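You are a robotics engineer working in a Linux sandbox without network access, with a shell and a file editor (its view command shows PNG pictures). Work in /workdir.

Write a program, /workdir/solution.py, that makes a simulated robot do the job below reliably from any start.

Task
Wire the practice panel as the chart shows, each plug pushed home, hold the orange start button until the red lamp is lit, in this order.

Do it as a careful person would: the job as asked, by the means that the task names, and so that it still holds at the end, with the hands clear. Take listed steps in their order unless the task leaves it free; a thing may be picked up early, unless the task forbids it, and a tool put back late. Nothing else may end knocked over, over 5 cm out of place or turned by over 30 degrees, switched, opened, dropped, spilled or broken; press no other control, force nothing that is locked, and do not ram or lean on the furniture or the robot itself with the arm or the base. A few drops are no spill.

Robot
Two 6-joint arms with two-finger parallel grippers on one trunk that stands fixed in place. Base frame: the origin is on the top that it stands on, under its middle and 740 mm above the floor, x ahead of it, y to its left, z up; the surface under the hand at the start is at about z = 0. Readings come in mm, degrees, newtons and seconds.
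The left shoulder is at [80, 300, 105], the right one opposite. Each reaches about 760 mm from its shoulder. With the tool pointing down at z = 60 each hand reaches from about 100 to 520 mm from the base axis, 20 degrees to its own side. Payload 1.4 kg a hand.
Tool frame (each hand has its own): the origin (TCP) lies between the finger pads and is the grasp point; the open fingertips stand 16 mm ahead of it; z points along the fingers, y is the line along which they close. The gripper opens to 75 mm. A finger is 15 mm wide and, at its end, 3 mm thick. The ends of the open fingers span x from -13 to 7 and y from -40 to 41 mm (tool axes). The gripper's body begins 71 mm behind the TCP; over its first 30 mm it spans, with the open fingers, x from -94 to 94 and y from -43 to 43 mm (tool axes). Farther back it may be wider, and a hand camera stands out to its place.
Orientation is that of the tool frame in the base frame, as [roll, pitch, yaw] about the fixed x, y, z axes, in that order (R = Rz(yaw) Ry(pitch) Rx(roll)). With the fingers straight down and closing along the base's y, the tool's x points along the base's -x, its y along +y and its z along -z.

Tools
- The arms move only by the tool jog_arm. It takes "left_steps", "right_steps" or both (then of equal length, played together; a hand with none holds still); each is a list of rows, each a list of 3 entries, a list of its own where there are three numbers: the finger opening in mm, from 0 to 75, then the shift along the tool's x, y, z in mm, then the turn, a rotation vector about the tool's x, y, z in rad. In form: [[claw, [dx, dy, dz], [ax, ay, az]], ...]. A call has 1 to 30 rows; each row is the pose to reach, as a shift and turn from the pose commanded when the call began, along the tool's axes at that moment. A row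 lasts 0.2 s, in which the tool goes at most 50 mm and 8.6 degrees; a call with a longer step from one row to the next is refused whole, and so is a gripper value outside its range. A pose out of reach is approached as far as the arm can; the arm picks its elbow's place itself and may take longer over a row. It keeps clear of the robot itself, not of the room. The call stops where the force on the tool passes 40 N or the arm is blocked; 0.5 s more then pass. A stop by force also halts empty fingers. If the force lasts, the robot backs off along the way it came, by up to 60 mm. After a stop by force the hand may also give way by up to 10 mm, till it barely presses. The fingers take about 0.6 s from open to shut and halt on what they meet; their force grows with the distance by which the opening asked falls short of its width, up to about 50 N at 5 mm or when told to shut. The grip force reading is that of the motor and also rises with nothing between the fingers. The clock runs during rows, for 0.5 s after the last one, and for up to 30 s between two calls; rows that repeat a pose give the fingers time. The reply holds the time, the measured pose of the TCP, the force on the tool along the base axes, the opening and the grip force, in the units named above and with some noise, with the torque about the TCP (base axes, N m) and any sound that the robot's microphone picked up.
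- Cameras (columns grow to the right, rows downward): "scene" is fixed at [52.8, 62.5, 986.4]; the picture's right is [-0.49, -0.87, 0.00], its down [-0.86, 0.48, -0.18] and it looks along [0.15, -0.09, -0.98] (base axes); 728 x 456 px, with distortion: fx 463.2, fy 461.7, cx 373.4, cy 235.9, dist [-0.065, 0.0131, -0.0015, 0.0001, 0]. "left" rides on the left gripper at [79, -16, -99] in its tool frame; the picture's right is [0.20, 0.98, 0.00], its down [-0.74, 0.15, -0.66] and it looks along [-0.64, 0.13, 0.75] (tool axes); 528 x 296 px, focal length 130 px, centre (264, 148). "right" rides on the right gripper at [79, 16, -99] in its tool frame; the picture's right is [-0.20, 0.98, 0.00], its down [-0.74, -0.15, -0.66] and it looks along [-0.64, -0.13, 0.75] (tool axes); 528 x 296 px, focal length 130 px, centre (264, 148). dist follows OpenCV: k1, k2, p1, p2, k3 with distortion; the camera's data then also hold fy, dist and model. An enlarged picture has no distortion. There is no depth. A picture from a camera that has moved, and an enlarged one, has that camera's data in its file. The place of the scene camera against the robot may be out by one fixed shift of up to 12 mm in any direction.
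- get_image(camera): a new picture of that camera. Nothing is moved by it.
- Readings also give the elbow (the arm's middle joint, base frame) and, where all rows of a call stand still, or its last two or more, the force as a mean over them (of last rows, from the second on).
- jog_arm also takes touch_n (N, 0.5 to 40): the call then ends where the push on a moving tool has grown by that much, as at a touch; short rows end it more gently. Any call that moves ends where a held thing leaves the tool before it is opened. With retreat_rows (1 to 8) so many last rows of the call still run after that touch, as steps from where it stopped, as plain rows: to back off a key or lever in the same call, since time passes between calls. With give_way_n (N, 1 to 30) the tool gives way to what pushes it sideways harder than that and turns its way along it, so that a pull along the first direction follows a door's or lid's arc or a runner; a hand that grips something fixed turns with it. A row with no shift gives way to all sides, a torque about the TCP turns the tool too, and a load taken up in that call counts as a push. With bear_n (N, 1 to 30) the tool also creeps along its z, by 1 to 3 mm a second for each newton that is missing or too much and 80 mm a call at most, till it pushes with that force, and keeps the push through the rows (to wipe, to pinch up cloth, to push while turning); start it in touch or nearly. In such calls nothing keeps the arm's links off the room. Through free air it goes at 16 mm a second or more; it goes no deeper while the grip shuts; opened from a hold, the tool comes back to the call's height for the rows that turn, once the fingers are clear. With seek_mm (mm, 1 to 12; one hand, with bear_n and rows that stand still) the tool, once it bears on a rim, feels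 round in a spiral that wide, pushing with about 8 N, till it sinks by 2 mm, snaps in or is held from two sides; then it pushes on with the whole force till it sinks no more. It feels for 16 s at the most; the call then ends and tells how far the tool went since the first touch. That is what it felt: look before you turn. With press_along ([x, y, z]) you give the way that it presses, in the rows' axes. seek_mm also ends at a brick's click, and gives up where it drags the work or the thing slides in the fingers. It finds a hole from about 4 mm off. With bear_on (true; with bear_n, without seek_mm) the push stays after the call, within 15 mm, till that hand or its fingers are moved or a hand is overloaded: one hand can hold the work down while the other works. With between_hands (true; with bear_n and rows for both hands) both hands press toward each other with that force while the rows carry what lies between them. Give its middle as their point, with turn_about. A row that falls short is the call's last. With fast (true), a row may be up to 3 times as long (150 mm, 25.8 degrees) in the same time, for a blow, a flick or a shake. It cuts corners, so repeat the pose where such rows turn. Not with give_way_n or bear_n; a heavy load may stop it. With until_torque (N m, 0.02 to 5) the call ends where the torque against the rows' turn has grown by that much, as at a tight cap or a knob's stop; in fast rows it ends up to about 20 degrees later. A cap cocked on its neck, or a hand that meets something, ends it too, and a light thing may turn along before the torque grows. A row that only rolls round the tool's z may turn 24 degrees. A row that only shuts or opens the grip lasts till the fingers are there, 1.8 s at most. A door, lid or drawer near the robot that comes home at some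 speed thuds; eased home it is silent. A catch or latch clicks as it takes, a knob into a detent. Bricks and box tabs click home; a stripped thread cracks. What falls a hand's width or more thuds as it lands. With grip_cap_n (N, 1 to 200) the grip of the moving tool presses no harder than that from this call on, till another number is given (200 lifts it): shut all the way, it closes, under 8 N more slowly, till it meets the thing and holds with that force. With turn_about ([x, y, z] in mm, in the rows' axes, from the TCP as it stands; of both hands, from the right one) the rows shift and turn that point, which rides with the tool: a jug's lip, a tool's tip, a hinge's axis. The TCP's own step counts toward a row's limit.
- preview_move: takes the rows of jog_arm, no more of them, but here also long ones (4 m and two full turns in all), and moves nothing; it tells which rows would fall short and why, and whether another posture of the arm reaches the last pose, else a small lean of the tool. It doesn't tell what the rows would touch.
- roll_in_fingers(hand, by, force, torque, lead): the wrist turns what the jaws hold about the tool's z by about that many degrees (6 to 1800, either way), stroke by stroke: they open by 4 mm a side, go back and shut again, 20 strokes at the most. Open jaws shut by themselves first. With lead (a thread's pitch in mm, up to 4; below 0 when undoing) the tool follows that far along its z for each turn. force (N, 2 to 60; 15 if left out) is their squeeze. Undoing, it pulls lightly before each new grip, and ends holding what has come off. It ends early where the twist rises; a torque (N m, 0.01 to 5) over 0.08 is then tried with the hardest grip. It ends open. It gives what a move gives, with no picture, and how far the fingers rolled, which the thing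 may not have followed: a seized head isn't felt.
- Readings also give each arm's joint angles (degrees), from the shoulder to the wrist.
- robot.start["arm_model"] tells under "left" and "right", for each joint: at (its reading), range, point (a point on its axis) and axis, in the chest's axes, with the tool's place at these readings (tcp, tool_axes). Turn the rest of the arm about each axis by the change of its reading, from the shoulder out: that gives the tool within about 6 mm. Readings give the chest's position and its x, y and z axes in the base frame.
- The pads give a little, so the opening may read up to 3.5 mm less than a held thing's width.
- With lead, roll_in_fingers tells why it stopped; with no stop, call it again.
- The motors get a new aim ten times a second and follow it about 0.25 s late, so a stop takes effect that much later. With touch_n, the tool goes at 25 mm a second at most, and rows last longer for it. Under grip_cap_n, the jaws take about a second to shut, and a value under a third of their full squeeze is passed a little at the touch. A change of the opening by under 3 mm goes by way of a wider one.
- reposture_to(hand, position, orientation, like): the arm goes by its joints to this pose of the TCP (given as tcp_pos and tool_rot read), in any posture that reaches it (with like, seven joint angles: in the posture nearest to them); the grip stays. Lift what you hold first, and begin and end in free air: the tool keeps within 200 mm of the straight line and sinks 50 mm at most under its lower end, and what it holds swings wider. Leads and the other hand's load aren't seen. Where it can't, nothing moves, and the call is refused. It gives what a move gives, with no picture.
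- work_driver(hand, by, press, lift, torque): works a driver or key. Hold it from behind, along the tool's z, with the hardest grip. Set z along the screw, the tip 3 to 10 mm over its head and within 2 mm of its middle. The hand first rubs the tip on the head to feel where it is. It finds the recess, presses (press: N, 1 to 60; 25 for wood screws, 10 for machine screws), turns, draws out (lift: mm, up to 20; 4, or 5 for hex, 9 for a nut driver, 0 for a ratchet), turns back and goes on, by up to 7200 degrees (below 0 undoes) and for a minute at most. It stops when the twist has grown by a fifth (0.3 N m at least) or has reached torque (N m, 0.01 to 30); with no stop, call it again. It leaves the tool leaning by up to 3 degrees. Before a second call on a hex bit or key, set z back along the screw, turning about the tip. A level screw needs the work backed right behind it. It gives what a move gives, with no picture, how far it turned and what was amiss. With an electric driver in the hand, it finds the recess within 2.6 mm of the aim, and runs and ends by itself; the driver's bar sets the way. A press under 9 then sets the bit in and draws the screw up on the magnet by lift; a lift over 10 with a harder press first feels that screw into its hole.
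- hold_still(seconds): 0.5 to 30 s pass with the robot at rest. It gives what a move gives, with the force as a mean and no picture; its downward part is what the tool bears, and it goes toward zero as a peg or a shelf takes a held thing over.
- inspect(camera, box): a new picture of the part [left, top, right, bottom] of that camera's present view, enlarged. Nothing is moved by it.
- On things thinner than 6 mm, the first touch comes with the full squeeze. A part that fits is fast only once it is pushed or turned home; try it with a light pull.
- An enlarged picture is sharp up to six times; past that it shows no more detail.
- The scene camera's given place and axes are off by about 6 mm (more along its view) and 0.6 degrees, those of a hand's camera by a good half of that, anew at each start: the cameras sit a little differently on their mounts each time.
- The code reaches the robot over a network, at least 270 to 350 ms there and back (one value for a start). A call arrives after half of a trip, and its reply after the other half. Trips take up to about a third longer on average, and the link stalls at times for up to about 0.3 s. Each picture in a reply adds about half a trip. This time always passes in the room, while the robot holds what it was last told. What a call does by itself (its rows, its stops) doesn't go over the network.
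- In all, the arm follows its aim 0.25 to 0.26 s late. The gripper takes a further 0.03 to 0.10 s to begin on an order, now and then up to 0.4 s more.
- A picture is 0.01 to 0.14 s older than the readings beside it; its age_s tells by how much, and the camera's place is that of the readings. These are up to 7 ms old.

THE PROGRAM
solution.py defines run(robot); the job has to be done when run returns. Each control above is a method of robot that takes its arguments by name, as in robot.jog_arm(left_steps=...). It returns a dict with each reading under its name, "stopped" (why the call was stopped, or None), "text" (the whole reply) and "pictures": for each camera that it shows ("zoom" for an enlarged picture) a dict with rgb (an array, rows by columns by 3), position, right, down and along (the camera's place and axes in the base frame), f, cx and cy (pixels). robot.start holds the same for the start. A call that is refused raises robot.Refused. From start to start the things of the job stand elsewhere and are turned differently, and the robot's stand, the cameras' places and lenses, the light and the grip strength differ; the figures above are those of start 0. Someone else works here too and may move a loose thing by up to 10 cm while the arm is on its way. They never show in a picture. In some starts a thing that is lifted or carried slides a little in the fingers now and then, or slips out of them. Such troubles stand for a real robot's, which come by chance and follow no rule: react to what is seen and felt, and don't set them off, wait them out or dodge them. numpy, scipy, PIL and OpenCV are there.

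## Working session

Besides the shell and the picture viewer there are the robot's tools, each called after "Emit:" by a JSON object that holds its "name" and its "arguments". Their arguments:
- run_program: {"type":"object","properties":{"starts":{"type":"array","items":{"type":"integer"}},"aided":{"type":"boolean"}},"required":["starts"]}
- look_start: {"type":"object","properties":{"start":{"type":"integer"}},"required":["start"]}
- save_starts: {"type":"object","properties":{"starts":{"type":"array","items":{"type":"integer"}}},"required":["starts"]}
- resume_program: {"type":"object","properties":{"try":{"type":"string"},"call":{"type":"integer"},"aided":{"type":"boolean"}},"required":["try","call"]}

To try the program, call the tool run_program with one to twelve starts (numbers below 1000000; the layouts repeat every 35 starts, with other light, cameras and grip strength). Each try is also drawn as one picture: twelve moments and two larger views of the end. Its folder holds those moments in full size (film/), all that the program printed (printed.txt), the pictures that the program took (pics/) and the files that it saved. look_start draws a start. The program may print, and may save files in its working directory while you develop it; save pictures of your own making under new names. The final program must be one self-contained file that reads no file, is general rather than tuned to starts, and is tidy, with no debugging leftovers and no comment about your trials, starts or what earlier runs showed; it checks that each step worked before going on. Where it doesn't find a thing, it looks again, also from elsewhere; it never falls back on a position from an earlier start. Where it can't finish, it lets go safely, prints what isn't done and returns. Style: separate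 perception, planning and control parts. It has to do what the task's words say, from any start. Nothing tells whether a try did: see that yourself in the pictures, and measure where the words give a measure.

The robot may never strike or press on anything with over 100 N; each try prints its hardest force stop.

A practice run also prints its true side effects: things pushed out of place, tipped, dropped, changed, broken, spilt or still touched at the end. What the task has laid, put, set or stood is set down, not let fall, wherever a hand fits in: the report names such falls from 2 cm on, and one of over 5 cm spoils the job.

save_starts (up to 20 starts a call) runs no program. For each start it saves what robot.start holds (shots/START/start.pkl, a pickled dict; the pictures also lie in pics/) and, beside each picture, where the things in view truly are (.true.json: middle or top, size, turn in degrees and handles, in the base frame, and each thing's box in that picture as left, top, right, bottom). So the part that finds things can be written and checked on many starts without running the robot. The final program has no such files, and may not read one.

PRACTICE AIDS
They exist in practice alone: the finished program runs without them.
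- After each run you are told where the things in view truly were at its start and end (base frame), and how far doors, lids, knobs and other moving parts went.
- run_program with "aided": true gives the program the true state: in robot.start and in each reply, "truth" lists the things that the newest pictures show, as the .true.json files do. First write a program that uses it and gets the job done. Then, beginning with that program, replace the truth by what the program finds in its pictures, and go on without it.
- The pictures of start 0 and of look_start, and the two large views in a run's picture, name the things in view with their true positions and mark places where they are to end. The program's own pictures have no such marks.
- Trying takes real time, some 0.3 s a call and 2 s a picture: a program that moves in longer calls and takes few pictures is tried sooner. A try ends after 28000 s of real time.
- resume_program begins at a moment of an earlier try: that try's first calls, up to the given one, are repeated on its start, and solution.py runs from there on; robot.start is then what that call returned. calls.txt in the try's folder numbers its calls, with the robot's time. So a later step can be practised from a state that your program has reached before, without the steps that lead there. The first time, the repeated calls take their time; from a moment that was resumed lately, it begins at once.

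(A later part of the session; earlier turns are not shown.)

```bash
cd /workdir; ls -R runs/003_start6 | head -40; head -c 5000 runs/003_start6/printed.txt; cat runs/003_start6/calls.txt; ls
```

```text
runs/003_start6:
calls.txt
film
film.png
pics
printed.txt
solution.py

runs/003_start6/film:
00_0s.png
01_0s.png
02_0s.png
03_0s.png
04_0s.png
05_0s.png
06_5s.png
07_5s.png
08_5s.png
09_5s.png
10_5s.png
11_5s.png

runs/003_start6/pics:
000_left.json
000_left.png
000_right.json
000_right.png
000_scene.json
000_scene.png
001_zoom.json
001_zoom.png
002_zoom.json
002_zoom.png
003_zoom.json
003_zoom.png
004_zoom.json
004_zoom.png
005_zoom.json
005_zoom.png
006_zoom.json
/workdir/runs/003_start6 ['.link', 'solution.py', 'printed.txt', 'pics'] True solution.py 3.13.15 (main, Aug  5 2026, 12:25:43) [GCC 15.3.0]
['Refused', 'start']
{'name': 'red lead', 'centre': [304.0, 280.0, 3.0], 'corners': [[218.0, 308.0, 6.0], [354.0, 227.0, 2.0], [374.0, 255.0, 2.0], [244.0, 348.0, 6.0]], 'top_z': 6.0}
{'name': 'red plug', 'centre': [218.0, 366.0, 6.0], 'size': [12.0, 12.0, 52.0], 'yaw': -124.0, 'tilt': 90, 'foot_top_z': [0.0, 12.0]}
{'name': 'red plug', 'centre': [191.0, 326.0, 6.0], 'size': [12.0, 12.0, 52.0], 'yaw': -124.0, 'tilt': 90, 'foot_top_z': [0.0, 12.0]}
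{'name': 'yellow lead', 'centre': [198.0, 112.0, 61.0], 'corners': [[147.0, 132.0, 6.0], [149.0, 84.0, 6.0], [217.0, 81.0, 104.0], [216.0, 150.0, 102.0]], 'top_z': 123.0}
{'name': 'yellow plug', 'centre': [115.0, 130.0, 6.0], 'size': [12.0, 12.0, 52.0], 'yaw': -88.0, 'tilt': 90, 'foot_top_z': [0.0, 12.0]}
{'name': 'yellow plug', 'centre': [117.0, 82.0, 6.0], 'size': [12.0, 12.0, 52.0], 'yaw': -88.0, 'tilt': 90, 'foot_top_z': [0.0, 12.0]}
{'name': 'green lead', 'centre': [259.0, -220.0, 3.0], 'corners': [[170.0, -207.0, 6.0], [317.0, -264.0, 2.0], [331.0, -233.0, 2.0], [189.0, -163.0, 6.0]], 'top_z': 6.0}
{'name': 'green plug', 'centre': [160.0, -150.0, 6.0], 'size': [12.0, 12.0, 52.0], 'yaw': -114.0, 'tilt': 90, 'foot_top_z': [0.0, 12.0]}
{'name': 'green plug', 'centre': [140.0, -194.0, 6.0], 'size': [12.0, 12.0, 52.0], 'yaw': -114.0, 'tilt': 90, 'foot_top_z': [0.0, 12.0]}
{'name': 'blue lead', 'centre': [464.0, -234.0, 3.0], 'corners': [[375.0, -248.0, 6.0], [531.0, -262.0, 2.0], [532.0, -223.0, 2.0], [380.0, -200.0, 6.0]], 'top_z': 6.0}
{'name': 'blue plug', 'centre': [348.0, -196.0, 6.0], 'size': [12.0, 12.0, 52.0], 'yaw': -97.0, 'tilt': 90, 'foot_top_z': [0.0, 12.0]}
{'name': 'blue plug', 'centre': [344.0, -244.0, 6.0], 'size': [12.0, 12.0, 52.0], 'yaw': -96.0, 'tilt': 90, 'foot_top_z': [0.0, 12.0]}
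{'name': 'orange start button', 'centre': [333.0, -15.0, 62.0], 'moves': 'slides', 'axis': [0.0, 0.0, -1.0], 'now': -0.0, 'shut_open': [0.0, 4.0]}
{'name': 'red run lamp', 'centre': [333.0, -65.0, 58.0], 'size': [29.0, 29.0, 12.0], 'yaw': -90.0, 'tilt': 0, 'foot_top_z': [52.0, 64.0]}
{'name': 'red pointer knob', 'centre': [400.0, 445.0, 16.0], 'size': [43.0, 43.0, 31.0], 'yaw': -90.0, 'tilt': 0, 'foot_top_z': [0.0, 31.0]}
{'name': 'steel thumb nut', 'centre': [315.0, 485.0, 7.0], 'size': [22.0, 22.0, 14.0], 'yaw': -90.0, 'tilt': 0, 'foot_top_z': [0.0, 14.0]}
3.45 times; it has an f, cx and cy of its own 1.6847293376922607 {'position': array([ 31.2,  -8.5, 973.8]), 'right': array([ 0.0449, -0.999 ,  0.    ]), 'down': array([-0.9604, -0.0431, -0.2752]), 'along': array([ 0.275 ,  0.0123, -0.9614]), 'f': 2046.4, 'cx': 358.4, 'cy': 177.4, 'age_s': 0.112, 'rgb': (453, 728, 3)}
['stopped', 'text', '3.45 times; it has an f, cx and cy of its own', 'truth', 'pictures']
2.96 times; it has an f, cx and cy of its own {'position': array([319.8, 278.9, 216.1]), 'right': array([-0.2068,  0.9783, -0.0073]), 'down': array([0.7436, 0.1621, 0.6487]), 'along': array([ 0.6358,  0.1287, -0.761 ]), 'f': 383.9, 'cx': 264.0, 'cy': 142.1, 'age_s': 0.108, 'rgb': (296, 528, 3)}
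1.00 times; it has an f, cx and cy of its own {'position': array([319.8, 278.9, 216.1]), 'right': array([-0.2068,  0.9783, -0.0073]), 'down': array([0.7436, 0.1621, 0.6487]), 'along': array([ 0.6358,  0.1287, -0.761 ]), 'f': 129.7, 'cx': 264.0, 'cy': 148.0, 'age_s': 0.116, 'rgb': (296, 528, 3)}
1.00 times; it has an f, cx and cy of its own {'position': array([319.8, 278.9, 216.1]), 'right': array([-0.2068,  0.9783, -0.0073]), 'down': array([0.7436, 0.1621, 0.6487]), 'along': array([ 0.6358,  0.1287, -0.761 ]), 'f': 129.7, 'cx': 264.0, 'cy': 148.0, 'age_s': 0.107, 'rgb': (296, 528, 3)}
time: 3.9
left_tcp_pos: [397.7, 295.8, 153.1]
left_tool_rot: [-179.3, 0.5, -179.7]
left_contact_force: [-2.3, 0.0, -2.1]
left_torque: [-0.03, -0.07, 0.01]
left_finger_gap: 39.7
left_grasp_force: 0.0
left_joint angles: [0.3, 25.2, 0.0, 67.2, 87.1, 89.4, 0.7]
left_elbow: [192.2, 300.5, 344.3]
left hand out of reach, approached as far as the arm can: row 1 (row 1: joint 4 at its end (1 is at the shoulder); short by 4.0 mm and 0.0 degrees)
right_tcp_pos: [398.1, -294.8, 121.0]
right_tool_rot: [179.2, -1.4, -179.0]
right_contact_force: [0.3, 0.0, 0.0]
right_torque: [-0.02, 0.02, -0.04]
right_finger_gap: 75.2
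right_grasp_force: 0.1
right_joint angles: [0.5, 26.1, 0.0, 73.5, 81.7, 89.2, -0.4]
right_elbow: [196.6, -301.8, 341.4]
left joints allow a turn about the tool's z of: [120.0, -120.0]
chest position: [-0.1, 0.1, 104.9]
chest axes: [[1.0, 0.0, 0.0], [0.0, 1.0, 0.0], [0.0, 0.0, 1.0]] [] 1.2857019901275635
left hand would fall short: row 1 (row 1: joint 4 at its end (1 is at the shoulder); short by 225.0 mm and 40.0 degrees; no clear posture reaches the last pose from here) ['stopped', 'text', 'left hand would fall short', 'truth', 'pictures']
Traceback (most recent call last):
2 0.7 s inspect
3 1.1 s inspect
4 1.7 s inspect
5 2.2 s inspect
6 2.7 s inspect
7 3.9 s jog_arm
8 4.2 s preview_move
dev
pics
runs
shots
solution.py
start0
```

View /workdir/runs/003_start6/pics/001_zoom.png

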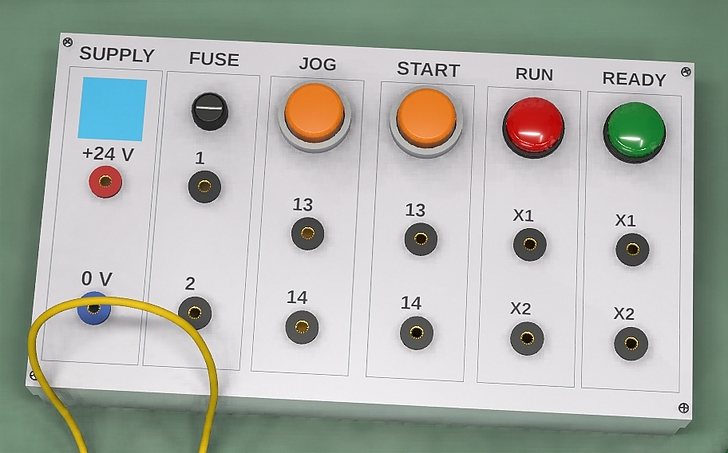

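View /workdir/runs/003_start6/pics/002_zoom.png

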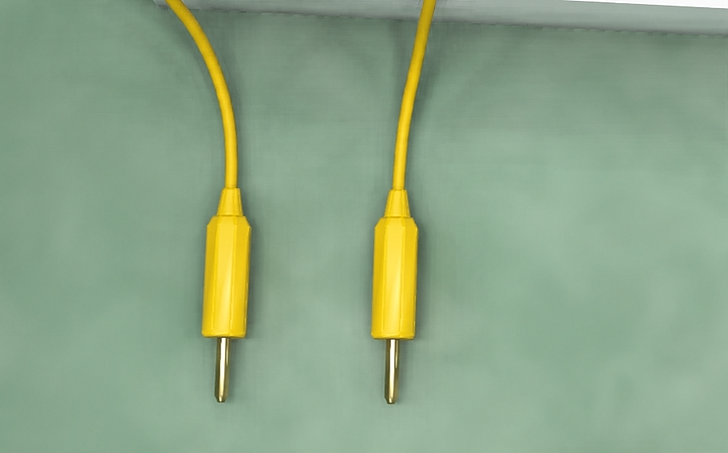

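View /workdir/runs/003_start6/film.png

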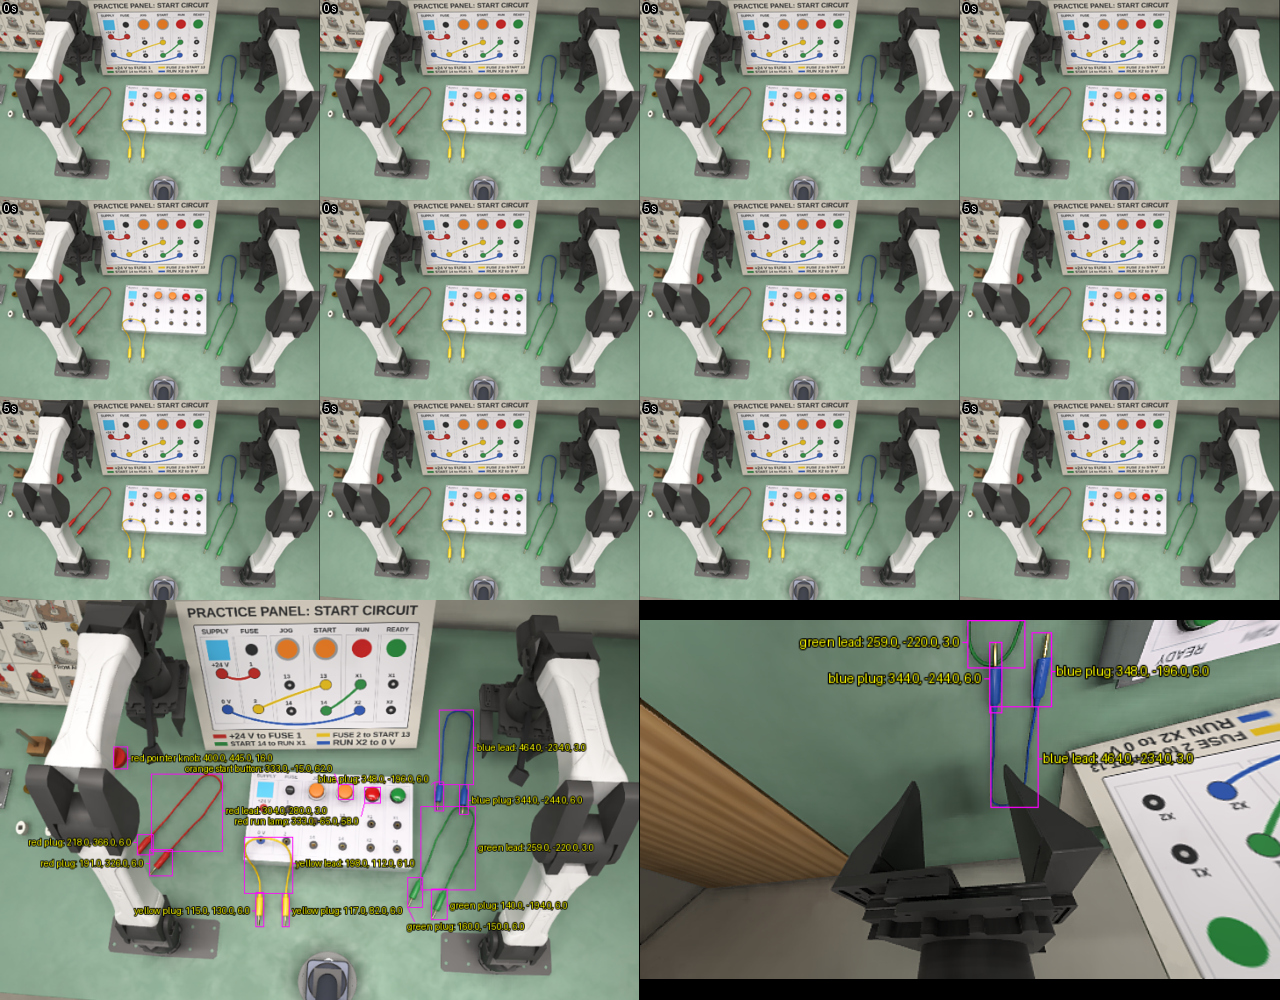

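```bash
cd /workdir; cat > dev/util.py <<'E'
import json,pickle,numpy as np,cv2
def load(s):
    return pickle.load(open(f'/workdir/shots/{s}/start.pkl','rb'))
def truth(s):
    th={}
    for c in ['scene','left','right']:
        d=json.load(open(f'/workdir/shots/{s}/pics/000_{c}.true.json'))
        for t in d['things']: th[(t['name'],tuple(t['centre']))]=t
    return list(th.values())
def loadpic(path):
    d=json.load(open(path+'.json'))
    d={k:(np.array(v) if isinstance(v,list) else v) for k,v in d.items()}
    d['rgb']=cv2.imread(path+'.png')[:,:,::-1].copy()
    return d
def project(p,P):
    P=np.asarray(P,float)-p['position']
    x=P@p['right'];y=P@p['down'];z=P@p['along']
    x=x/z;y=y/z
    if 'dist' in p:
        k1,k2,p1,p2,k3=p['dist']; r2=x*x+y*y; k=1+k1*r2+k2*r2*r2+k3*r2**3
        x,y=x*k+2*p1*x*y+p2*(r2+2*x*x), y*k+p1*(r2+2*y*y)+2*p2*x*y
    return np.stack([p['f']*x+p['cx'],p.get('fy',p['f'])*y+p['cy']],-1)
def rectify(p,o,ex,ey,w,h,res):
    u,v=np.meshgrid(np.arange(w)*res,np.arange(h)*res)
    P=np.asarray(o,float)+u[...,None]*np.asarray(ex,float)+v[...,None]*np.asarray(ey,float)
    uv=project(p,P).astype(np.float32)
    return cv2.remap(p['rgb'],uv[...,0],uv[...,1],cv2.INTER_CUBIC)
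E
cat > dev/rect.py <<'E'
from util import *
ims=[]
for s in range(35):
    t=truth(s); p=load(s)['pictures']['scene']
    b=[x for x in t if x['name']=='orange start button'][0]['centre']
    l=[x for x in t if x['name']=='red run lamp'][0]['centre']
    ex=np.array([l[0]-b[0],l[1]-b[1],0.]);ex/=np.linalg.norm(ex); ey=np.cross(ex,[0,0,1])
    o=np.array([b[0],b[1],50.])-ex*195-ey*55
    im=rectify(p,o,ex,ey,280,168,1.25)[:,:,::-1].copy()
    cv2.putText(im,str(s),(5,165),0,0.5,(0,0,255),1)
    ims.append(im)
cv2.imwrite('rect.png',np.vstack([np.hstack(ims[i:i+5]) for i in range(0,35,5)]))
p=loadpic('/workdir/runs/003_start6/pics/001_zoom')
im=rectify(p,[333+55,-15+195,50],[0,-1,0],[-1,0,0],1400,840,0.25)
cv2.imwrite('rect6.png',im[:,:,::-1])
E
cd dev; python3 rect.py
```

```text
(no output)
```

View /workdir/dev/rect.png

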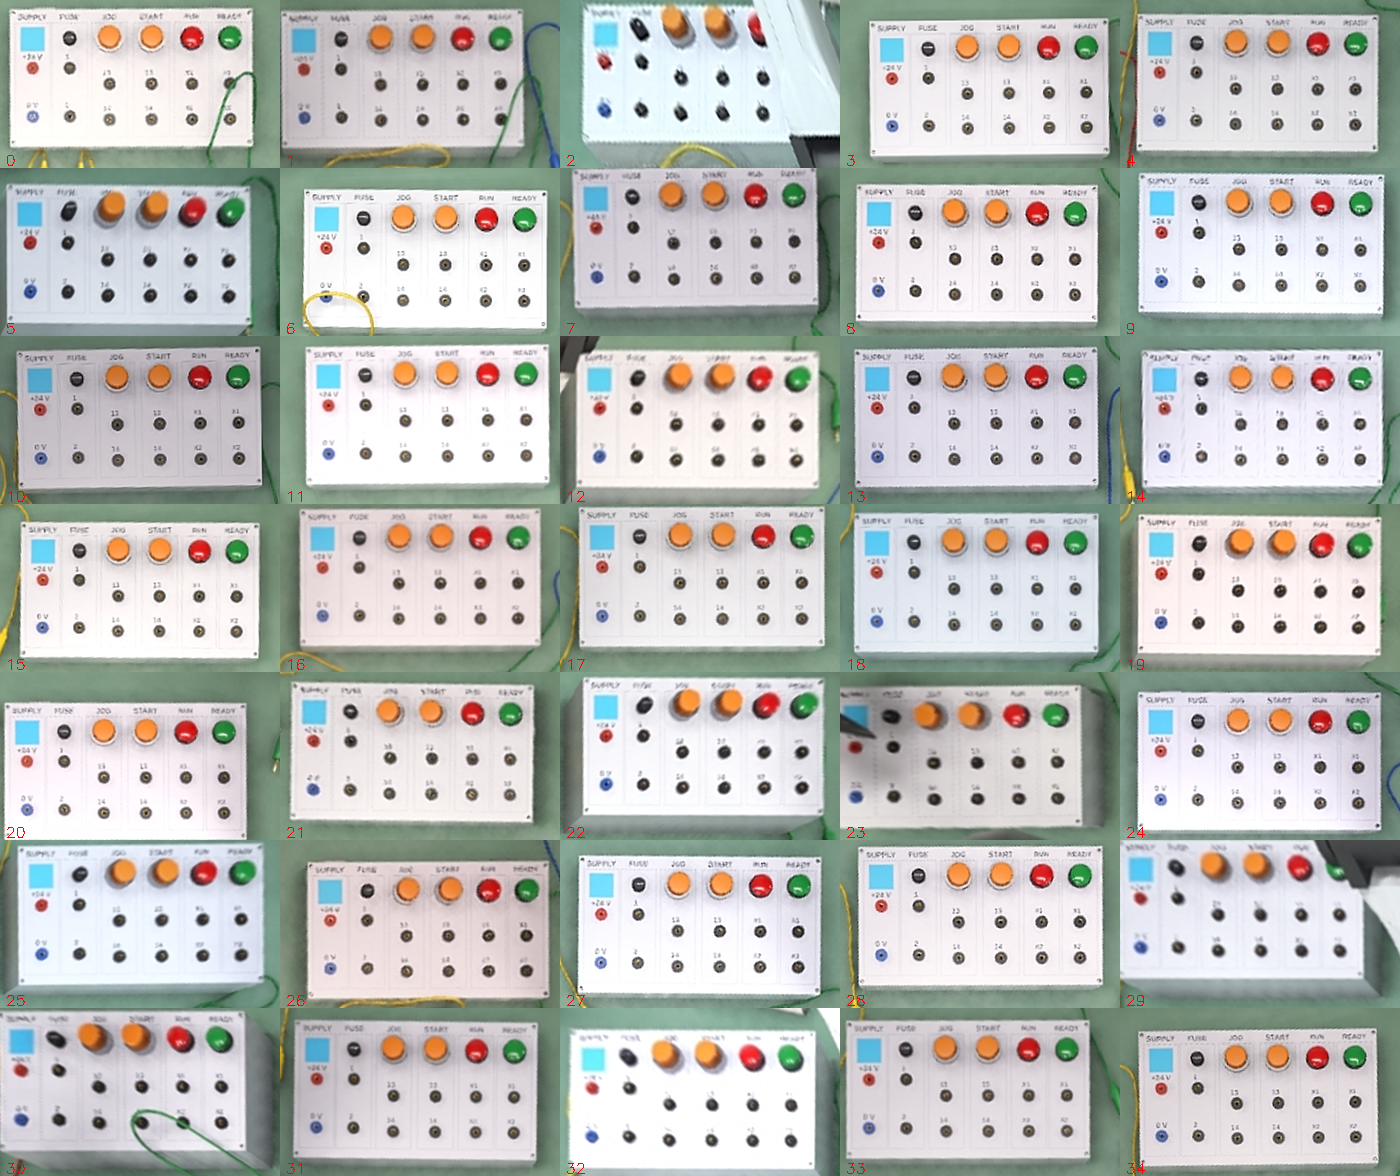

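View /workdir/dev/rect6.png

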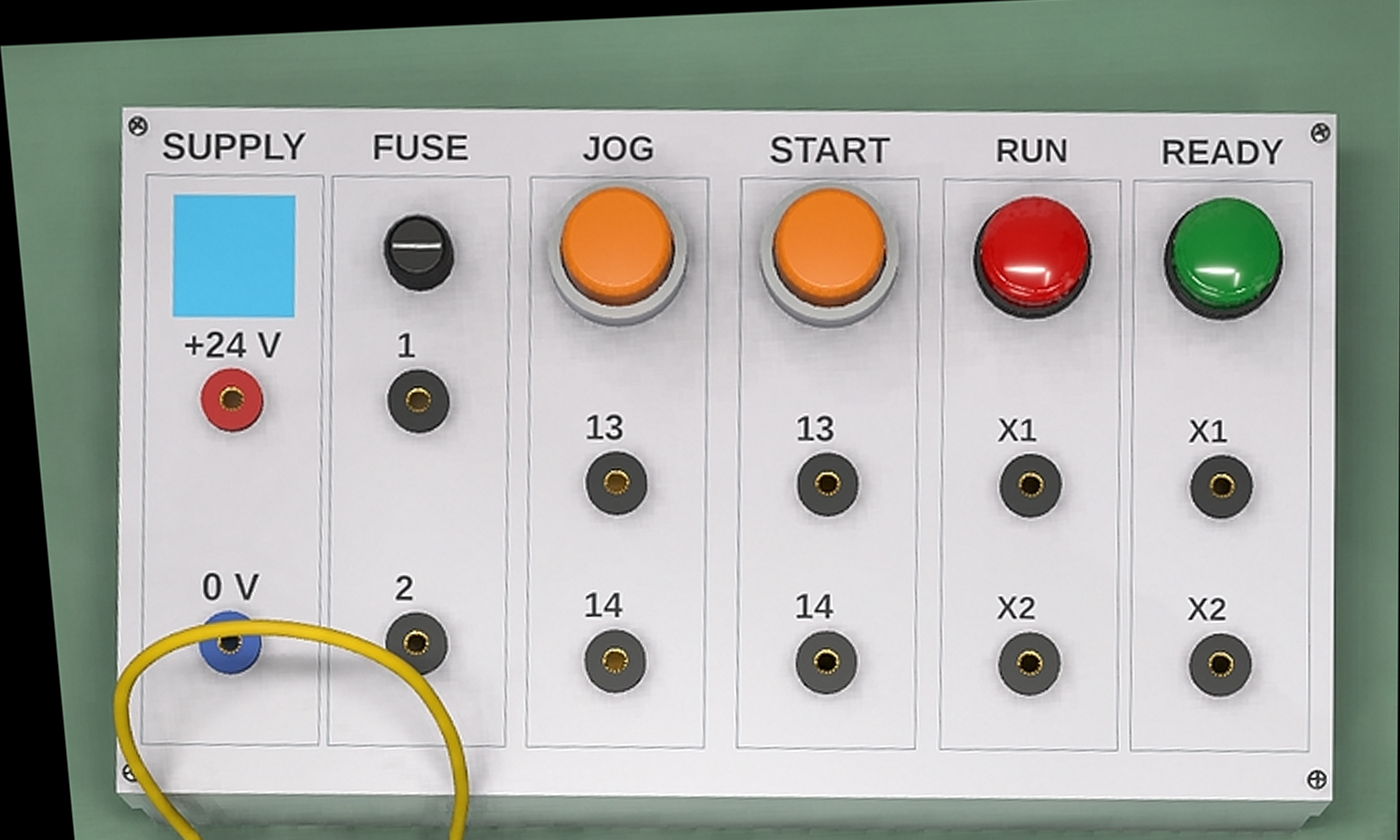

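```bash
mkdir -p /workdir/src; cd /workdir
cat > src/kin.py <<'E'
import numpy as np
from scipy.spatial.transform import Rotation

UP = np.array([0.0, 0.0, 1.0])


def unit(v):
    v = np.asarray(v, float)
    return v / np.maximum(np.linalg.norm(v, axis=-1, keepdims=True), 1e-12)


def turn(axis, degrees):
    return Rotation.from_rotvec(unit(axis) * np.radians(degrees)).as_matrix()


def rotvec(R):
    return Rotation.from_matrix(R).as_rotvec()


def from_rotvec(v):
    return Rotation.from_rotvec(v).as_matrix()


def pose(R, p):
    T = np.eye(4)
    T[:3, :3], T[:3, 3] = R, p
    return T


def inv(T):
    return pose(T[:3, :3].T, -T[:3, :3].T @ T[:3, 3])


def apply(T, points):
    return np.asarray(points, float) @ T[:3, :3].T + T[:3, 3]


def angle_between(a, b):
    return float(np.degrees(np.arccos(np.clip(unit(a) @ unit(b), -1, 1))))


def pose_gap(A, B):
    """Distance (mm) and angle (degrees) between two poses."""
    return (float(np.linalg.norm(A[:3, 3] - B[:3, 3])),
            float(np.degrees(np.linalg.norm(rotvec(A[:3, :3].T @ B[:3, :3])))))


def blend(A, B, t):
    R = A[:3, :3] @ from_rotvec(t * rotvec(A[:3, :3].T @ B[:3, :3]))
    return pose(R, (1 - t) * A[:3, 3] + t * B[:3, 3])


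def shifted(T, offset):
    return pose(T[:3, :3], T[:3, 3] + np.asarray(offset, float))


class Kinematics:
    """Closed-form kinematics of one arm, from the robot's own description of its joints.

    Joints (degrees): swing, shoulder, elbow, wrist pitch, wrist yaw, roll."""

    USED = [0, 1, 3, 4, 5, 6]

    def __init__(self, model, chest):
        pick = lambda key: np.array(model[key], float)[self.USED]
        self.at, self.limits = pick('at'), pick('range')
        self.points, self.axes = pick('point') + chest, unit(pick('axis'))
        u, _, vt = np.linalg.svd(np.array(model['tool_axes'], float).T)
        self.home = pose(u @ vt, np.array(model['tcp']) + chest)
        self.base = self.points[0]
        yaw_point, roll_point, roll_axis = self.points[4], self.points[5], self.axes[5]
        wrist = roll_point + roll_axis * ((yaw_point - roll_point) @ roll_axis)
        self.wrist_in_tool = apply(inv(self.home), wrist)
        swing = np.arctan2(*(wrist - self.base)[1::-1])
        ahead = np.array([np.cos(swing), np.sin(swing), 0])
        flat = lambda p: np.array([(p - self.base) @ ahead, p[2]])
        self.shoulder = flat(self.points[1])
        self.upper = np.linalg.norm(flat(self.points[2]) - self.shoulder)
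        self.fore = np.linalg.norm(flat(self.points[3]) - flat(self.points[2]))
        self.neck = np.linalg.norm(flat(wrist) - flat(self.points[3]))
        self.signs = np.array([np.sign(self.axes[0, 2]), 1, 1, 1,
                               np.sign(self.axes[4] @ -self.home[:3, 0]), np.sign(roll_axis @ self.home[:3, 2])])
        self.zero = np.zeros(6)
        self.zero = self.at - self.solve(self.home)[0]

    def forward(self, q):
        T = np.eye(4)
        for point, axis, change in zip(self.points, self.axes, q - self.at):
            R = turn(axis, change)
            T = T @ pose(R, point - R @ point)
        return T @ self.home

    def solve(self, T):
        """Joint angles for tool poses (..., 4, 4), their least margin to a limit, and the arm's skeleton."""
        R, p = T[..., :3, :3], T[..., :3, 3]
        wrist = p + R @ self.wrist_in_tool
        swing = np.arctan2(wrist[..., 1] - self.base[1], wrist[..., 0] - self.base[0])
        ahead = np.stack([np.cos(swing), np.sin(swing), 0 * swing], -1)
        left = np.cross(UP, ahead)
        dot = lambda a, b: (a * b).sum(-1)
        x, y, z = R[..., 0], R[..., 1], R[..., 2]
        pitch = np.arctan2(dot(z, ahead), z[..., 2]) % (2 * np.pi)
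        yaw = np.arcsin(np.clip(dot(z, left), -1, 1))
        roll = np.arctan2(dot(x, left), dot(y, left))
        r = dot(wrist - self.base, ahead) - self.neck * np.sin(pitch) - self.shoulder[0]
        h = wrist[..., 2] - self.neck * np.cos(pitch) - self.shoulder[1]
        span = np.hypot(r, h)
        cosine = lambda a, b, c: np.arccos(np.clip((a * a + b * b - c * c) / (2 * a * b), -1, 1))
        shoulder = np.arctan2(r, h) - cosine(self.upper, span, self.fore)
        elbow = np.pi - cosine(self.upper, self.fore, span)
        q = np.degrees(np.stack([swing, shoulder, elbow, pitch - shoulder - elbow, yaw, roll], -1))
        q = q * self.signs + self.zero
        margin = np.minimum(q - self.limits[:, 0], self.limits[:, 1] - q).min(-1)
        margin = np.minimum(margin, (self.upper + self.fore - 10 - span) / 2)
        lift = lambda a, b: self.base * [1, 1, 0] + ahead * a[..., None] + UP * b[..., None]
        skeleton = np.stack([lift(self.shoulder[0] + 0 * r, self.shoulder[1] + 0 * r),
                             lift(self.shoulder[0] + self.upper * np.sin(shoulder),
                                  self.shoulder[1] + self.upper * np.cos(shoulder)),
                             lift(self.shoulder[0] + r, self.shoulder[1] + h), wrist], -2)
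        return q, margin, skeleton
E
cat > dev/tk.py <<'E'
import sys; sys.path.insert(0,'/workdir/src')
from util import *; from kin import *
np.set_printoptions(precision=2,suppress=True,linewidth=200)
st=load(6)
for h in ['left','right']:
    k=Kinematics(st['arm_model'][h],np.array(st['chest position']))
    print(k.wrist_in_tool,k.shoulder,k.upper,k.fore,k.neck,k.signs,k.zero)
    rng=np.random.default_rng(0)
    for i in range(4):
        q=k.at+rng.uniform(-1,1,6)*[60,20,30,30,50,100]-[0,0,0,30,0,0]
        print(q,k.solve(k.forward(q))[0]-q)
    # max backward tilt vs radius, in-plane
    for r in [60,100,150,200,250,300,350]:
        ok=[]
        for t in range(0,80):
            R=turn([0,1,0],t)@np.diag([-1.,1,-1])
            q,m,sk=k.solve(pose(R,[60+r,k.base[1],8]))
            if m>2: ok.append(t)
        print(r,ok[:1],ok[-1:],end='; ')
    print()
E
cd dev; python3 tk.py
```

```text
[ -44.09   -0.02 -166.32] [ 20.  104.9] 264.0333689865242 252.2793851664035 73.96989343517676 [-1.  1.  1.  1.  1. -1.] [ -0.     0.    13.76 -13.76  90.     0.  ]
[ 16.9   15.9   48.45  20.37 120.69  83.24] [-0.    0.   -0.01  0.01  0.01 -0.01]
[ 13.26  34.29  78.61  75.48 120.95 -98.76] [-0.  0.  0.  0. -0. -0.]
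[ 43.35   6.45  89.77  29.92 125.68   8.98] [-0.  0. -0.  0.  0. -0.]
[-23.57  22.02  47.69  26.84 106.42  30.13] [-0.    0.   -0.01  0.01  0.01 -0.01]
60 [0] [79]; 100 [0] [74]; 150 [0] [58]; 200 [0] [47]; 250 [0] [37]; 300 [0] [29]; 350 [0] [20]; 
[ -43.97    0.06 -166.35] [ 20.  104.9] 264.04516659084265 252.25894575094725 73.9772617404952 [ 1.  1.  1.  1. -1.  1.] [ -0.     0.01  13.75 -13.76  90.    -0.01]
[ 16.93  16.91  45.98  22.72 120.55  82.12] [-0.    0.01 -0.02  0.01  0.   -0.01]
[ 13.29  35.3   76.14  77.83 120.81 -99.88] [-0.   -0.    0.01 -0.01 -0.   -0.  ]
[ 43.38   7.46  87.3   32.27 125.54   7.86] [-0.  0. -0.  0.  0. -0.]
[-23.54  23.03  45.22  29.19 106.28  29.01] [-0.    0.01 -0.01  0.01  0.01 -0.01]
60 [0] [79]; 100 [0] [74]; 150 [0] [58]; 200 [0] [47]; 250 [0] [37]; 300 [0] [29]; 350 [0] [20]; 
```

```bash
cd /workdir; cat > src/xlib.py <<'E'
import sys,pickle,time
from kin import *
np.set_printoptions(precision=1,suppress=True,linewidth=200)
DOWN=np.diag([-1.,1,-1])
def tool(az,tilt,roll=0):
    """fingers tilted outward by tilt along azimuth az"""
    return turn(UP,az)@turn([0,1,0],-tilt)@DOWN@turn(UP,roll)
class X:
    def __init__(s,robot,h):
        s.r=robot;s.h=h;s.log=[]
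        st=robot.start
        am=st.get('arm_model') or pickle.load(open('/workdir/shots/6/start.pkl','rb'))['arm_model']
        s.k=Kinematics(am[h],np.array([0,0,105.]))
        if h+'_tcp_pos' not in st: st=robot.hold_still(seconds=0.5)
        s.take(st); s.C=s.T.copy(); s.claw=min(75,max(0,s.gap))
    def take(s,r):
        h=s.h; s.rep=r
        s.T=pose(Rotation.from_euler('xyz',r[h+'_tool_rot'],degrees=True).as_matrix(),r[h+'_tcp_pos'])
        s.q=np.array(r[h+'_joint angles'])[Kinematics.USED]; s.F=np.array(r[h+'_contact_force']); s.gap=r[h+'_finger_gap']; s.grip=r[h+'_grasp_force']
        s.M=np.array(r[h+'_torque'])
    def send(s,Ts,claw=None,**kw):
        if claw is not None: s.claw=claw
        for i in range(0,len(Ts),30):
            part=Ts[i:i+30]; rows=[]
            for T in part:
                D=inv(s.C)@T; rows.append([float(s.claw),D[:3,3].tolist(),rotvec(D[:3,:3]).tolist()])
            r=s.r.jog_arm(**{s.h+'_steps':rows},**kw); s.take(r); s.C=part[-1].copy()
            extra=[l for l in r['text'].split('\n') if not l.startswith(('left_','right_','time','chest')) and 'joints allow' not in l]
            if extra or r['stopped']: print('   !',r['stopped'],extra)
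            if r['stopped']: s.C=s.T.copy(); break
        return r
    def line(s,T,mm=40,deg=7,hold=1,**kw):
        d,a=pose_gap(s.C,T); n=int(max(1,np.ceil(d/mm),np.ceil(a/deg)))
        return s.send([blend(s.C,T,(i+1)/n) for i in range(n)]+[T]*hold,**kw)
    def joint(s,T,mm=40,deg=7,hold=1,**kw):
        q0=s.k.solve(s.C)[0]; q1,m,_=s.k.solve(T)
        if m<0: print('infeasible',q1,m)
        n=1
        while True:
            Ts=[s.k.forward(q0+(q1-q0)*i/n) for i in range(n+1)]
            g=np.array([pose_gap(a,b) for a,b in zip(Ts,Ts[1:])]).max(0)
            if g[0]<mm and g[1]<deg: break
            n+=1
        return s.send(Ts[1:]+[T]*hold,**kw)
    def show(s,tag=''):
        print(tag,s.h,'t',s.rep['time'],'p',s.T[:3,3],'dp',s.T[:3,3]-s.C[:3,3],'dq',np.round(s.q-s.k.solve(s.C)[0],2).tolist(),'F',s.F,'gap',s.gap,s.grip)
    def zoom_at(s,P,z=6,cam=None):
        pass
E
cat > solution.py <<'E'
import sys; sys.path.insert(0,'/workdir/src')
from xlib import *
def run(robot):
    L=X(robot,'left'); R=X(robot,'right')
    L.joint(pose(tool(0,30),[380,300,200]),claw=20); L.show()
    T=pose(tool(-35,45),[298,132,130])
    L.joint(T); L.show()
    robot.get_image(camera='left')
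    for ax in range(3):
        for d in [1,2,3,4,6,8,6,4,2,0,-2,-4,-2,0]:
            L.line(shifted(T,np.eye(3)[ax]*d)); L.show('%d %2d'%(ax,d))
    R.joint(pose(tool(0,30),[380,-300,200]),claw=75); R.show()
    R.joint(pose(tool(55,55),[250,-20,200])); R.show()
    robot.get_image(camera='right')
    robot.get_image(camera='scene')
E
```

```text
(no output)
```

Emit:
{"name": "run_program", "arguments": {"starts": [6]}}

```text
start 6: the program ran to its end; ended at 64 s after 49 calls; force stops 0; side effects: none; picture: runs/004_start6/film.png
truly, at the start (base frame, mm): red lead middle [304.0, 280.0, 3.0]; red plug middle [218.0, 366.0, 6.0], turned -124.0 degrees; red plug middle [191.0, 326.0, 6.0], turned -124.0 degrees; yellow lead middle [198.0, 112.0, 61.0]; yellow plug middle [115.0, 130.0, 6.0], turned -88.0 degrees; yellow plug middle [117.0, 82.0, 6.0], turned -88.0 degrees; green lead middle [259.0, -220.0, 3.0]; green plug middle [160.0, -150.0, 6.0], turned -114.0 degrees; green plug middle [140.0, -194.0, 6.0], turned -114.0 degrees; blue lead middle [464.0, -234.0, 3.0]; blue plug middle [348.0, -196.0, 6.0], turned -97.0 degrees; blue plug middle [344.0, -244.0, 6.0], turned -96.0 degrees; orange start button middle [333.0, -15.0, 62.0], slid to -0.0 (shut 0.0, open 4.0); red run lamp middle [333.0, -65.0, 58.0], turned -90.0 degrees; red pointer knob middle [400.0, 445.0, 16.0], turned -90.0 degrees; steel thumb nut middle [315.0, 485.0, 7.0], turned -90.0 degrees
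truly, at the end (base frame, mm): red lead middle [304.0, 280.0, 3.0]; red plug middle [218.0, 366.0, 6.0], turned -124.0 degrees; red plug middle [191.0, 326.0, 6.0], turned -124.0 degrees; yellow lead middle [198.0, 112.0, 61.0]; yellow plug middle [115.0, 130.0, 6.0], turned -88.0 degrees; yellow plug middle [117.0, 82.0, 6.0], turned -88.0 degrees; green lead middle [259.0, -220.0, 3.0]; green plug middle [160.0, -150.0, 6.0], turned -114.0 degrees; green plug middle [140.0, -194.0, 6.0], turned -114.0 degrees; blue lead middle [464.0, -234.0, 3.0]; blue plug middle [348.0, -196.0, 6.0], turned -97.0 degrees; blue plug middle [344.0, -244.0, 6.0], turned -96.0 degrees; orange start button middle [333.0, -15.0, 62.0], slid to -0.0 (shut 0.0, open 4.0); red run lamp middle [333.0, -65.0, 58.0], turned -90.0 degrees; orange jog button middle [333.0, 37.0, 62.0], slid to -0.0 (shut 0.0, open 4.0); wiring chart middle [534.0, 62.0, 133.0], turned -86.0 degrees
truly, parts that move: orange start button slides from 0 (shut) to 4 (open) mm: -0 at the start, -0 to -0 on the way, -0 at the end; orange jog button slides from 0 (shut) to 4 (open) mm: -0 at the start, -0 to -0 on the way, -0 at the end
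0.0
1 -4 left t 38.0 p [296.1 128.9 128.7] dp [-1.9  0.9 -1.3] dq [-0.11, -0.07, 0.12, 0.35, -0.36, -0.26] F [-0.8  2.4 -1.6] gap 19.8 0.1
1 -2 left t 39.2 p [296.7 129.7 128.6] dp [-1.3 -0.3 -1.4] dq [0.14, 0.12, 0.06, 0.32, -0.14, -0.05] F [ 0.4  0.6 -1.4] gap 19.8 0.0
1  0 left t 40.5 p [297.6 131.2 128.4] dp [-0.4 -0.8 -1.6] dq [0.29, 0.41, -0.09, 0.08, 0.18, 0.28] F [-0.1 -0.8  0.7] gap 19.8 0.0
2  1 left t 41.8 p [297.8 131.4 128.5] dp [-0.2 -0.6 -2.5] dq [0.19, 0.42, 0.13, -0.05, 0.18, 0.28] F [-0.3 -0.7 -0.7] gap 19.8 0.0
2  2 left t 43.0 p [297.7 131.3 128.6] dp [-0.3 -0.7 -3.4] dq [0.19, 0.43, 0.25, -0.28, 0.18, 0.28] F [-0.1 -1.  -0.8] gap 19.8 0.0
2  3 left t 44.2 p [297.9 131.5 129.2] dp [-0.1 -0.5 -3.8] dq [0.09, 0.43, 0.38, -0.41, 0.18, 0.28] F [-0.5  0.2 -1.6] gap 19.8 0.0
2  4 left t 45.5 p [298.1 131.5 130.6] dp [ 0.1 -0.5 -3.4] dq [0.09, 0.44, 0.3, -0.34, 0.18, 0.28] F [-0.8  0.9 -1.1] gap 19.8 0.1
2  6 left t 46.7 p [297.7 131.7 131.5] dp [-0.3 -0.3 -4.5] dq [0.09, 0.45, 0.55, -0.5, 0.18, 0.28] F [ 0.5 -0.6 -0.9] gap 19.8 0.1
2  8 left t 47.9 p [297.9 131.3 133.8] dp [-0.1 -0.7 -4.2] dq [0.19, 0.45, 0.5, -0.55, 0.18, 0.28] F [-0.4 -0.4 -0.4] gap 19.8 0.0
2  6 left t 49.2 p [298.2 131.5 133.8] dp [ 0.2 -0.5 -2.2] dq [0.09, 0.45, 0.05, -0.1, 0.18, 0.28] F [-0.4 -0.1 -0.5] gap 19.8 0.0
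2  4 left t 50.5 p [298.2 131.5 133.8] dp [ 0.2 -0.5 -0.2] dq [0.09, 0.44, -0.4, 0.36, 0.18, 0.28] F [ 0.5 -1.7  0.7] gap 19.8 0.0
2  2 left t 51.8 p [298.  131.2 133.7] dp [ 0.  -0.8  1.7] dq [0.19, 0.43, -0.75, 0.82, 0.18, 0.28] F [-0.1 -0.3  0.6] gap 19.8 0.0
2  0 left t 53.1 p [297.6 131.9 130.9] dp [-0.4 -0.1  0.9] dq [0.09, 0.41, -0.69, 0.88, 0.08, 0.28] F [ 1.4 -1.7  1.2] gap 19.8 0.0
2 -2 left t 54.3 p [297.2 132.2 128. ] dp [-0.8  0.2  0. ] dq [0.09, 0.39, -0.54, 0.85, 0.18, 0.28] F [ 0.1 -1.   0.3] gap 19.8 0.1
2 -4 left t 55.6 p [297.2 131.5 126.8] dp [-0.8 -0.5  0.8] dq [0.19, 0.37, -0.68, 0.81, 0.18, 0.28] F [0.9 0.  1. ] gap 19.8 0.0
2 -2 left t 56.8 p [297.1 131.4 126.9] dp [-0.9 -0.6 -1.1] dq [0.29, 0.39, -0.24, 0.35, 0.18, 0.28] F [ 0.5 -0.5  0.6] gap 19.8 0.1
2  0 left t 58.1 p [297.2 131.6 127. ] dp [-0.8 -0.4 -3. ] dq [0.19, 0.41, 0.21, -0.12, 0.18, 0.28] F [ 0.2 -0.1 -1. ] gap 19.8 0.1
 right t 60.2 p [ 381.5 -298.1  199.7] dp [ 1.5  1.9 -0.3] dq [0.09, 0.95, -0.99, 0.73, -0.51, -0.2] F [1.5 0.7 1.9] gap 75.2 0.0
 right t 63.0 p [249.6 -18.3 199.2] dp [-0.4  1.7 -0.8] dq [0.24, 0.62, -0.51, 0.38, 0.06, 0.18] F [0.6 0.9 1.3] gap 75.2 0.1
```

```bash
cd /workdir; head -24 runs/004_start6/printed.txt | cut -c1-130; ls runs/004_start6/pics | grep png | tr '\n' ' '; cd runs/004_start6/pics; python3 -c "
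import cv2,numpy as np,glob
f=sorted(glob.glob('*.png'))[3:]
a=[cv2.imread(x) for x in f]
top=np.hstack([cv2.resize(x,None,fx=1.38,fy=1.38)[:408,:728] for x in a[:2]])
cv2.imwrite('/workdir/dev/v.png',np.vstack([top,np.hstack([a[2],a[2]*0])]))"
```

```text
 left t 1.9 p [379.2 298.6 199.3] dp [-0.8 -1.4 -0.7] dq [0.1, 0.53, -0.56, 0.83, -0.3, 0.19] F [ 2.6 -0.1  1. ] gap 19.8 0.0
 left t 4.2 p [298.3 131.8 130.2] dp [ 0.3 -0.2  0.2] dq [-0.21, 0.61, -0.69, 0.68, -0.32, 0.18] F [2.3 0.3 0.8] gap 19.8 0.1
0  1 left t 6.0 p [298.5 131.6 130.2] dp [-0.5 -0.4  0.2] dq [-0.05, 0.41, -0.59, 0.68, -0.21, 0.19] F [ 1.5 -0.7  0.8] gap 19.8 0
0  2 left t 7.3 p [299.1 132.2 130.3] dp [-0.9  0.2  0.3] dq [-0.09, 0.21, -0.48, 0.77, -0.09, 0.3] F [-0.5 -0.4 -0.1] gap 19.8 0.
0  3 left t 8.6 p [299.5 132.1 130.3] dp [-1.5  0.1  0.3] dq [0.07, 0.1, -0.37, 0.77, 0.02, 0.41] F [-0.8 -0.6  1. ] gap 19.8 0.1
0  4 left t 9.8 p [299.8 132.6 130.1] dp [-2.2  0.6  0.1] dq [0.13, -0.1, -0.26, 0.86, 0.03, 0.43] F [-1.1  0.   0.5] gap 19.8 0.0
0  6 left t 11.1 p [301.9 133.8 128.6] dp [-2.1  1.8 -1.4] dq [0.04, -0.11, -0.04, 0.85, 0.25, 0.45] F [-3.   0.1 -0.5] gap 19.8 0
0  8 left t 12.3 p [302.9 133.6 126.9] dp [-3.1  1.6 -3.1] dq [0.24, -0.01, 0.18, 0.83, 0.47, 0.56] F [-1.1  1.4 -1.1] gap 19.8 0.
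0  6 left t 13.6 p [302.7 133.4 127. ] dp [-1.3  1.4 -3. ] dq [0.04, 0.39, -0.04, 0.65, 0.25, 0.35] F [-0.1 -0.9  0.2] gap 19.8 0.
0  4 left t 14.9 p [301.9 132.7 127.5] dp [-0.1  0.7 -2.5] dq [-0.07, 0.6, -0.26, 0.46, 0.03, 0.23] F [ 0.9 -0.6  0.8] gap 19.8 0.
0  2 left t 16.1 p [301.5 132.5 128.5] dp [ 1.5  0.5 -1.5] dq [-0.29, 0.81, -0.48, 0.27, -0.09, 0.0] F [ 1.9 -0.8  1.5] gap 19.8 0
0  0 left t 17.4 p [299.9 131.6 130.1] dp [ 1.9 -0.4  0.1] dq [-0.31, 0.61, -0.49, 0.08, -0.32, -0.22] F [ 1.  -0.3  0.4] gap 19.8
0 -2 left t 18.7 p [298.  130.7 129.9] dp [ 2.  -1.3 -0.1] dq [-0.24, 0.71, -0.5, -0.11, -0.45, -0.36] F [ 1.3 -0.5  0.4] gap 19.8
0 -4 left t 19.9 p [297.  129.8 131.5] dp [ 3.  -2.2  1.5] dq [-0.17, 0.82, -0.61, -0.31, -0.49, -0.39] F [ 1.  -0.4  1.5] gap 19.
0 -2 left t 21.2 p [297.1 130.  131.2] dp [ 1.1 -2.   1.2] dq [0.06, 0.41, -0.4, -0.11, -0.25, -0.16] F [ 0.8 -0.6  0. ] gap 19.8 
0  0 left t 22.5 p [297.9 130.8 130.9] dp [-0.1 -1.2  0.9] dq [0.19, 0.01, -0.19, 0.08, -0.02, 0.08] F [ 0.2 -1.2  0.8] gap 19.8 0
1  1 left t 23.8 p [298.2 131.7 130.9] dp [ 0.2 -1.3  0.9] dq [0.22, 0.15, -0.27, 0.01, 0.04, 0.24] F [-0.9 -0.9  0.1] gap 19.8 0.
1  2 left t 25.0 p [298.4 132.1 130.9] dp [ 0.4 -1.9  0.9] dq [0.35, 0.3, -0.34, -0.05, 0.2, 0.3] F [-0.2 -1.6 -0.3] gap 19.8 0.0
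1  3 left t 26.2 p [299.1 132.6 130.7] dp [ 1.1 -2.4  0.7] dq [0.48, 0.44, -0.42, -0.12, 0.37, 0.46] F [ 1.5 -0.5  0.5] gap 19.8 0
1  4 left t 27.6 p [299.8 133.6 130.8] dp [ 1.8 -2.4  0.8] dq [0.41, 0.58, -0.49, -0.19, 0.53, 0.63] F [ 0.2 -1.3  1.3] gap 19.8 0
1  6 left t 28.8 p [301.  136.3 131.4] dp [ 3.  -1.7  1.4] dq [0.28, 0.66, -0.53, -0.33, 0.66, 0.56] F [ 1.2 -1.8  0.4] gap 19.8 0
1  8 left t 30.1 p [301.4 137.4 132.4] dp [ 3.4 -2.6  2.4] dq [0.36, 0.63, -0.67, -0.47, 0.7, 0.7] F [ 0.4 -1.5  1.3] gap 19.8 0.0
1  6 left t 31.4 p [300.7 136.5 132.5] dp [ 2.7 -1.5  2.5] dq [0.18, 0.36, -0.53, -0.23, 0.46, 0.36] F [ 2.  -1.4  0.9] gap 19.8 0
1  4 left t 32.9 p [300.  135.7 132.3] dp [ 2.  -0.3  2.3] dq [-0.09, 0.18, -0.39, -0.09, 0.13, 0.03] F [ 0.8 -0.2 -0.2] gap 19.8 
000_left.png 000_right.png 000_scene.png 003_left.png 059_right.png 060_scene.png 
```

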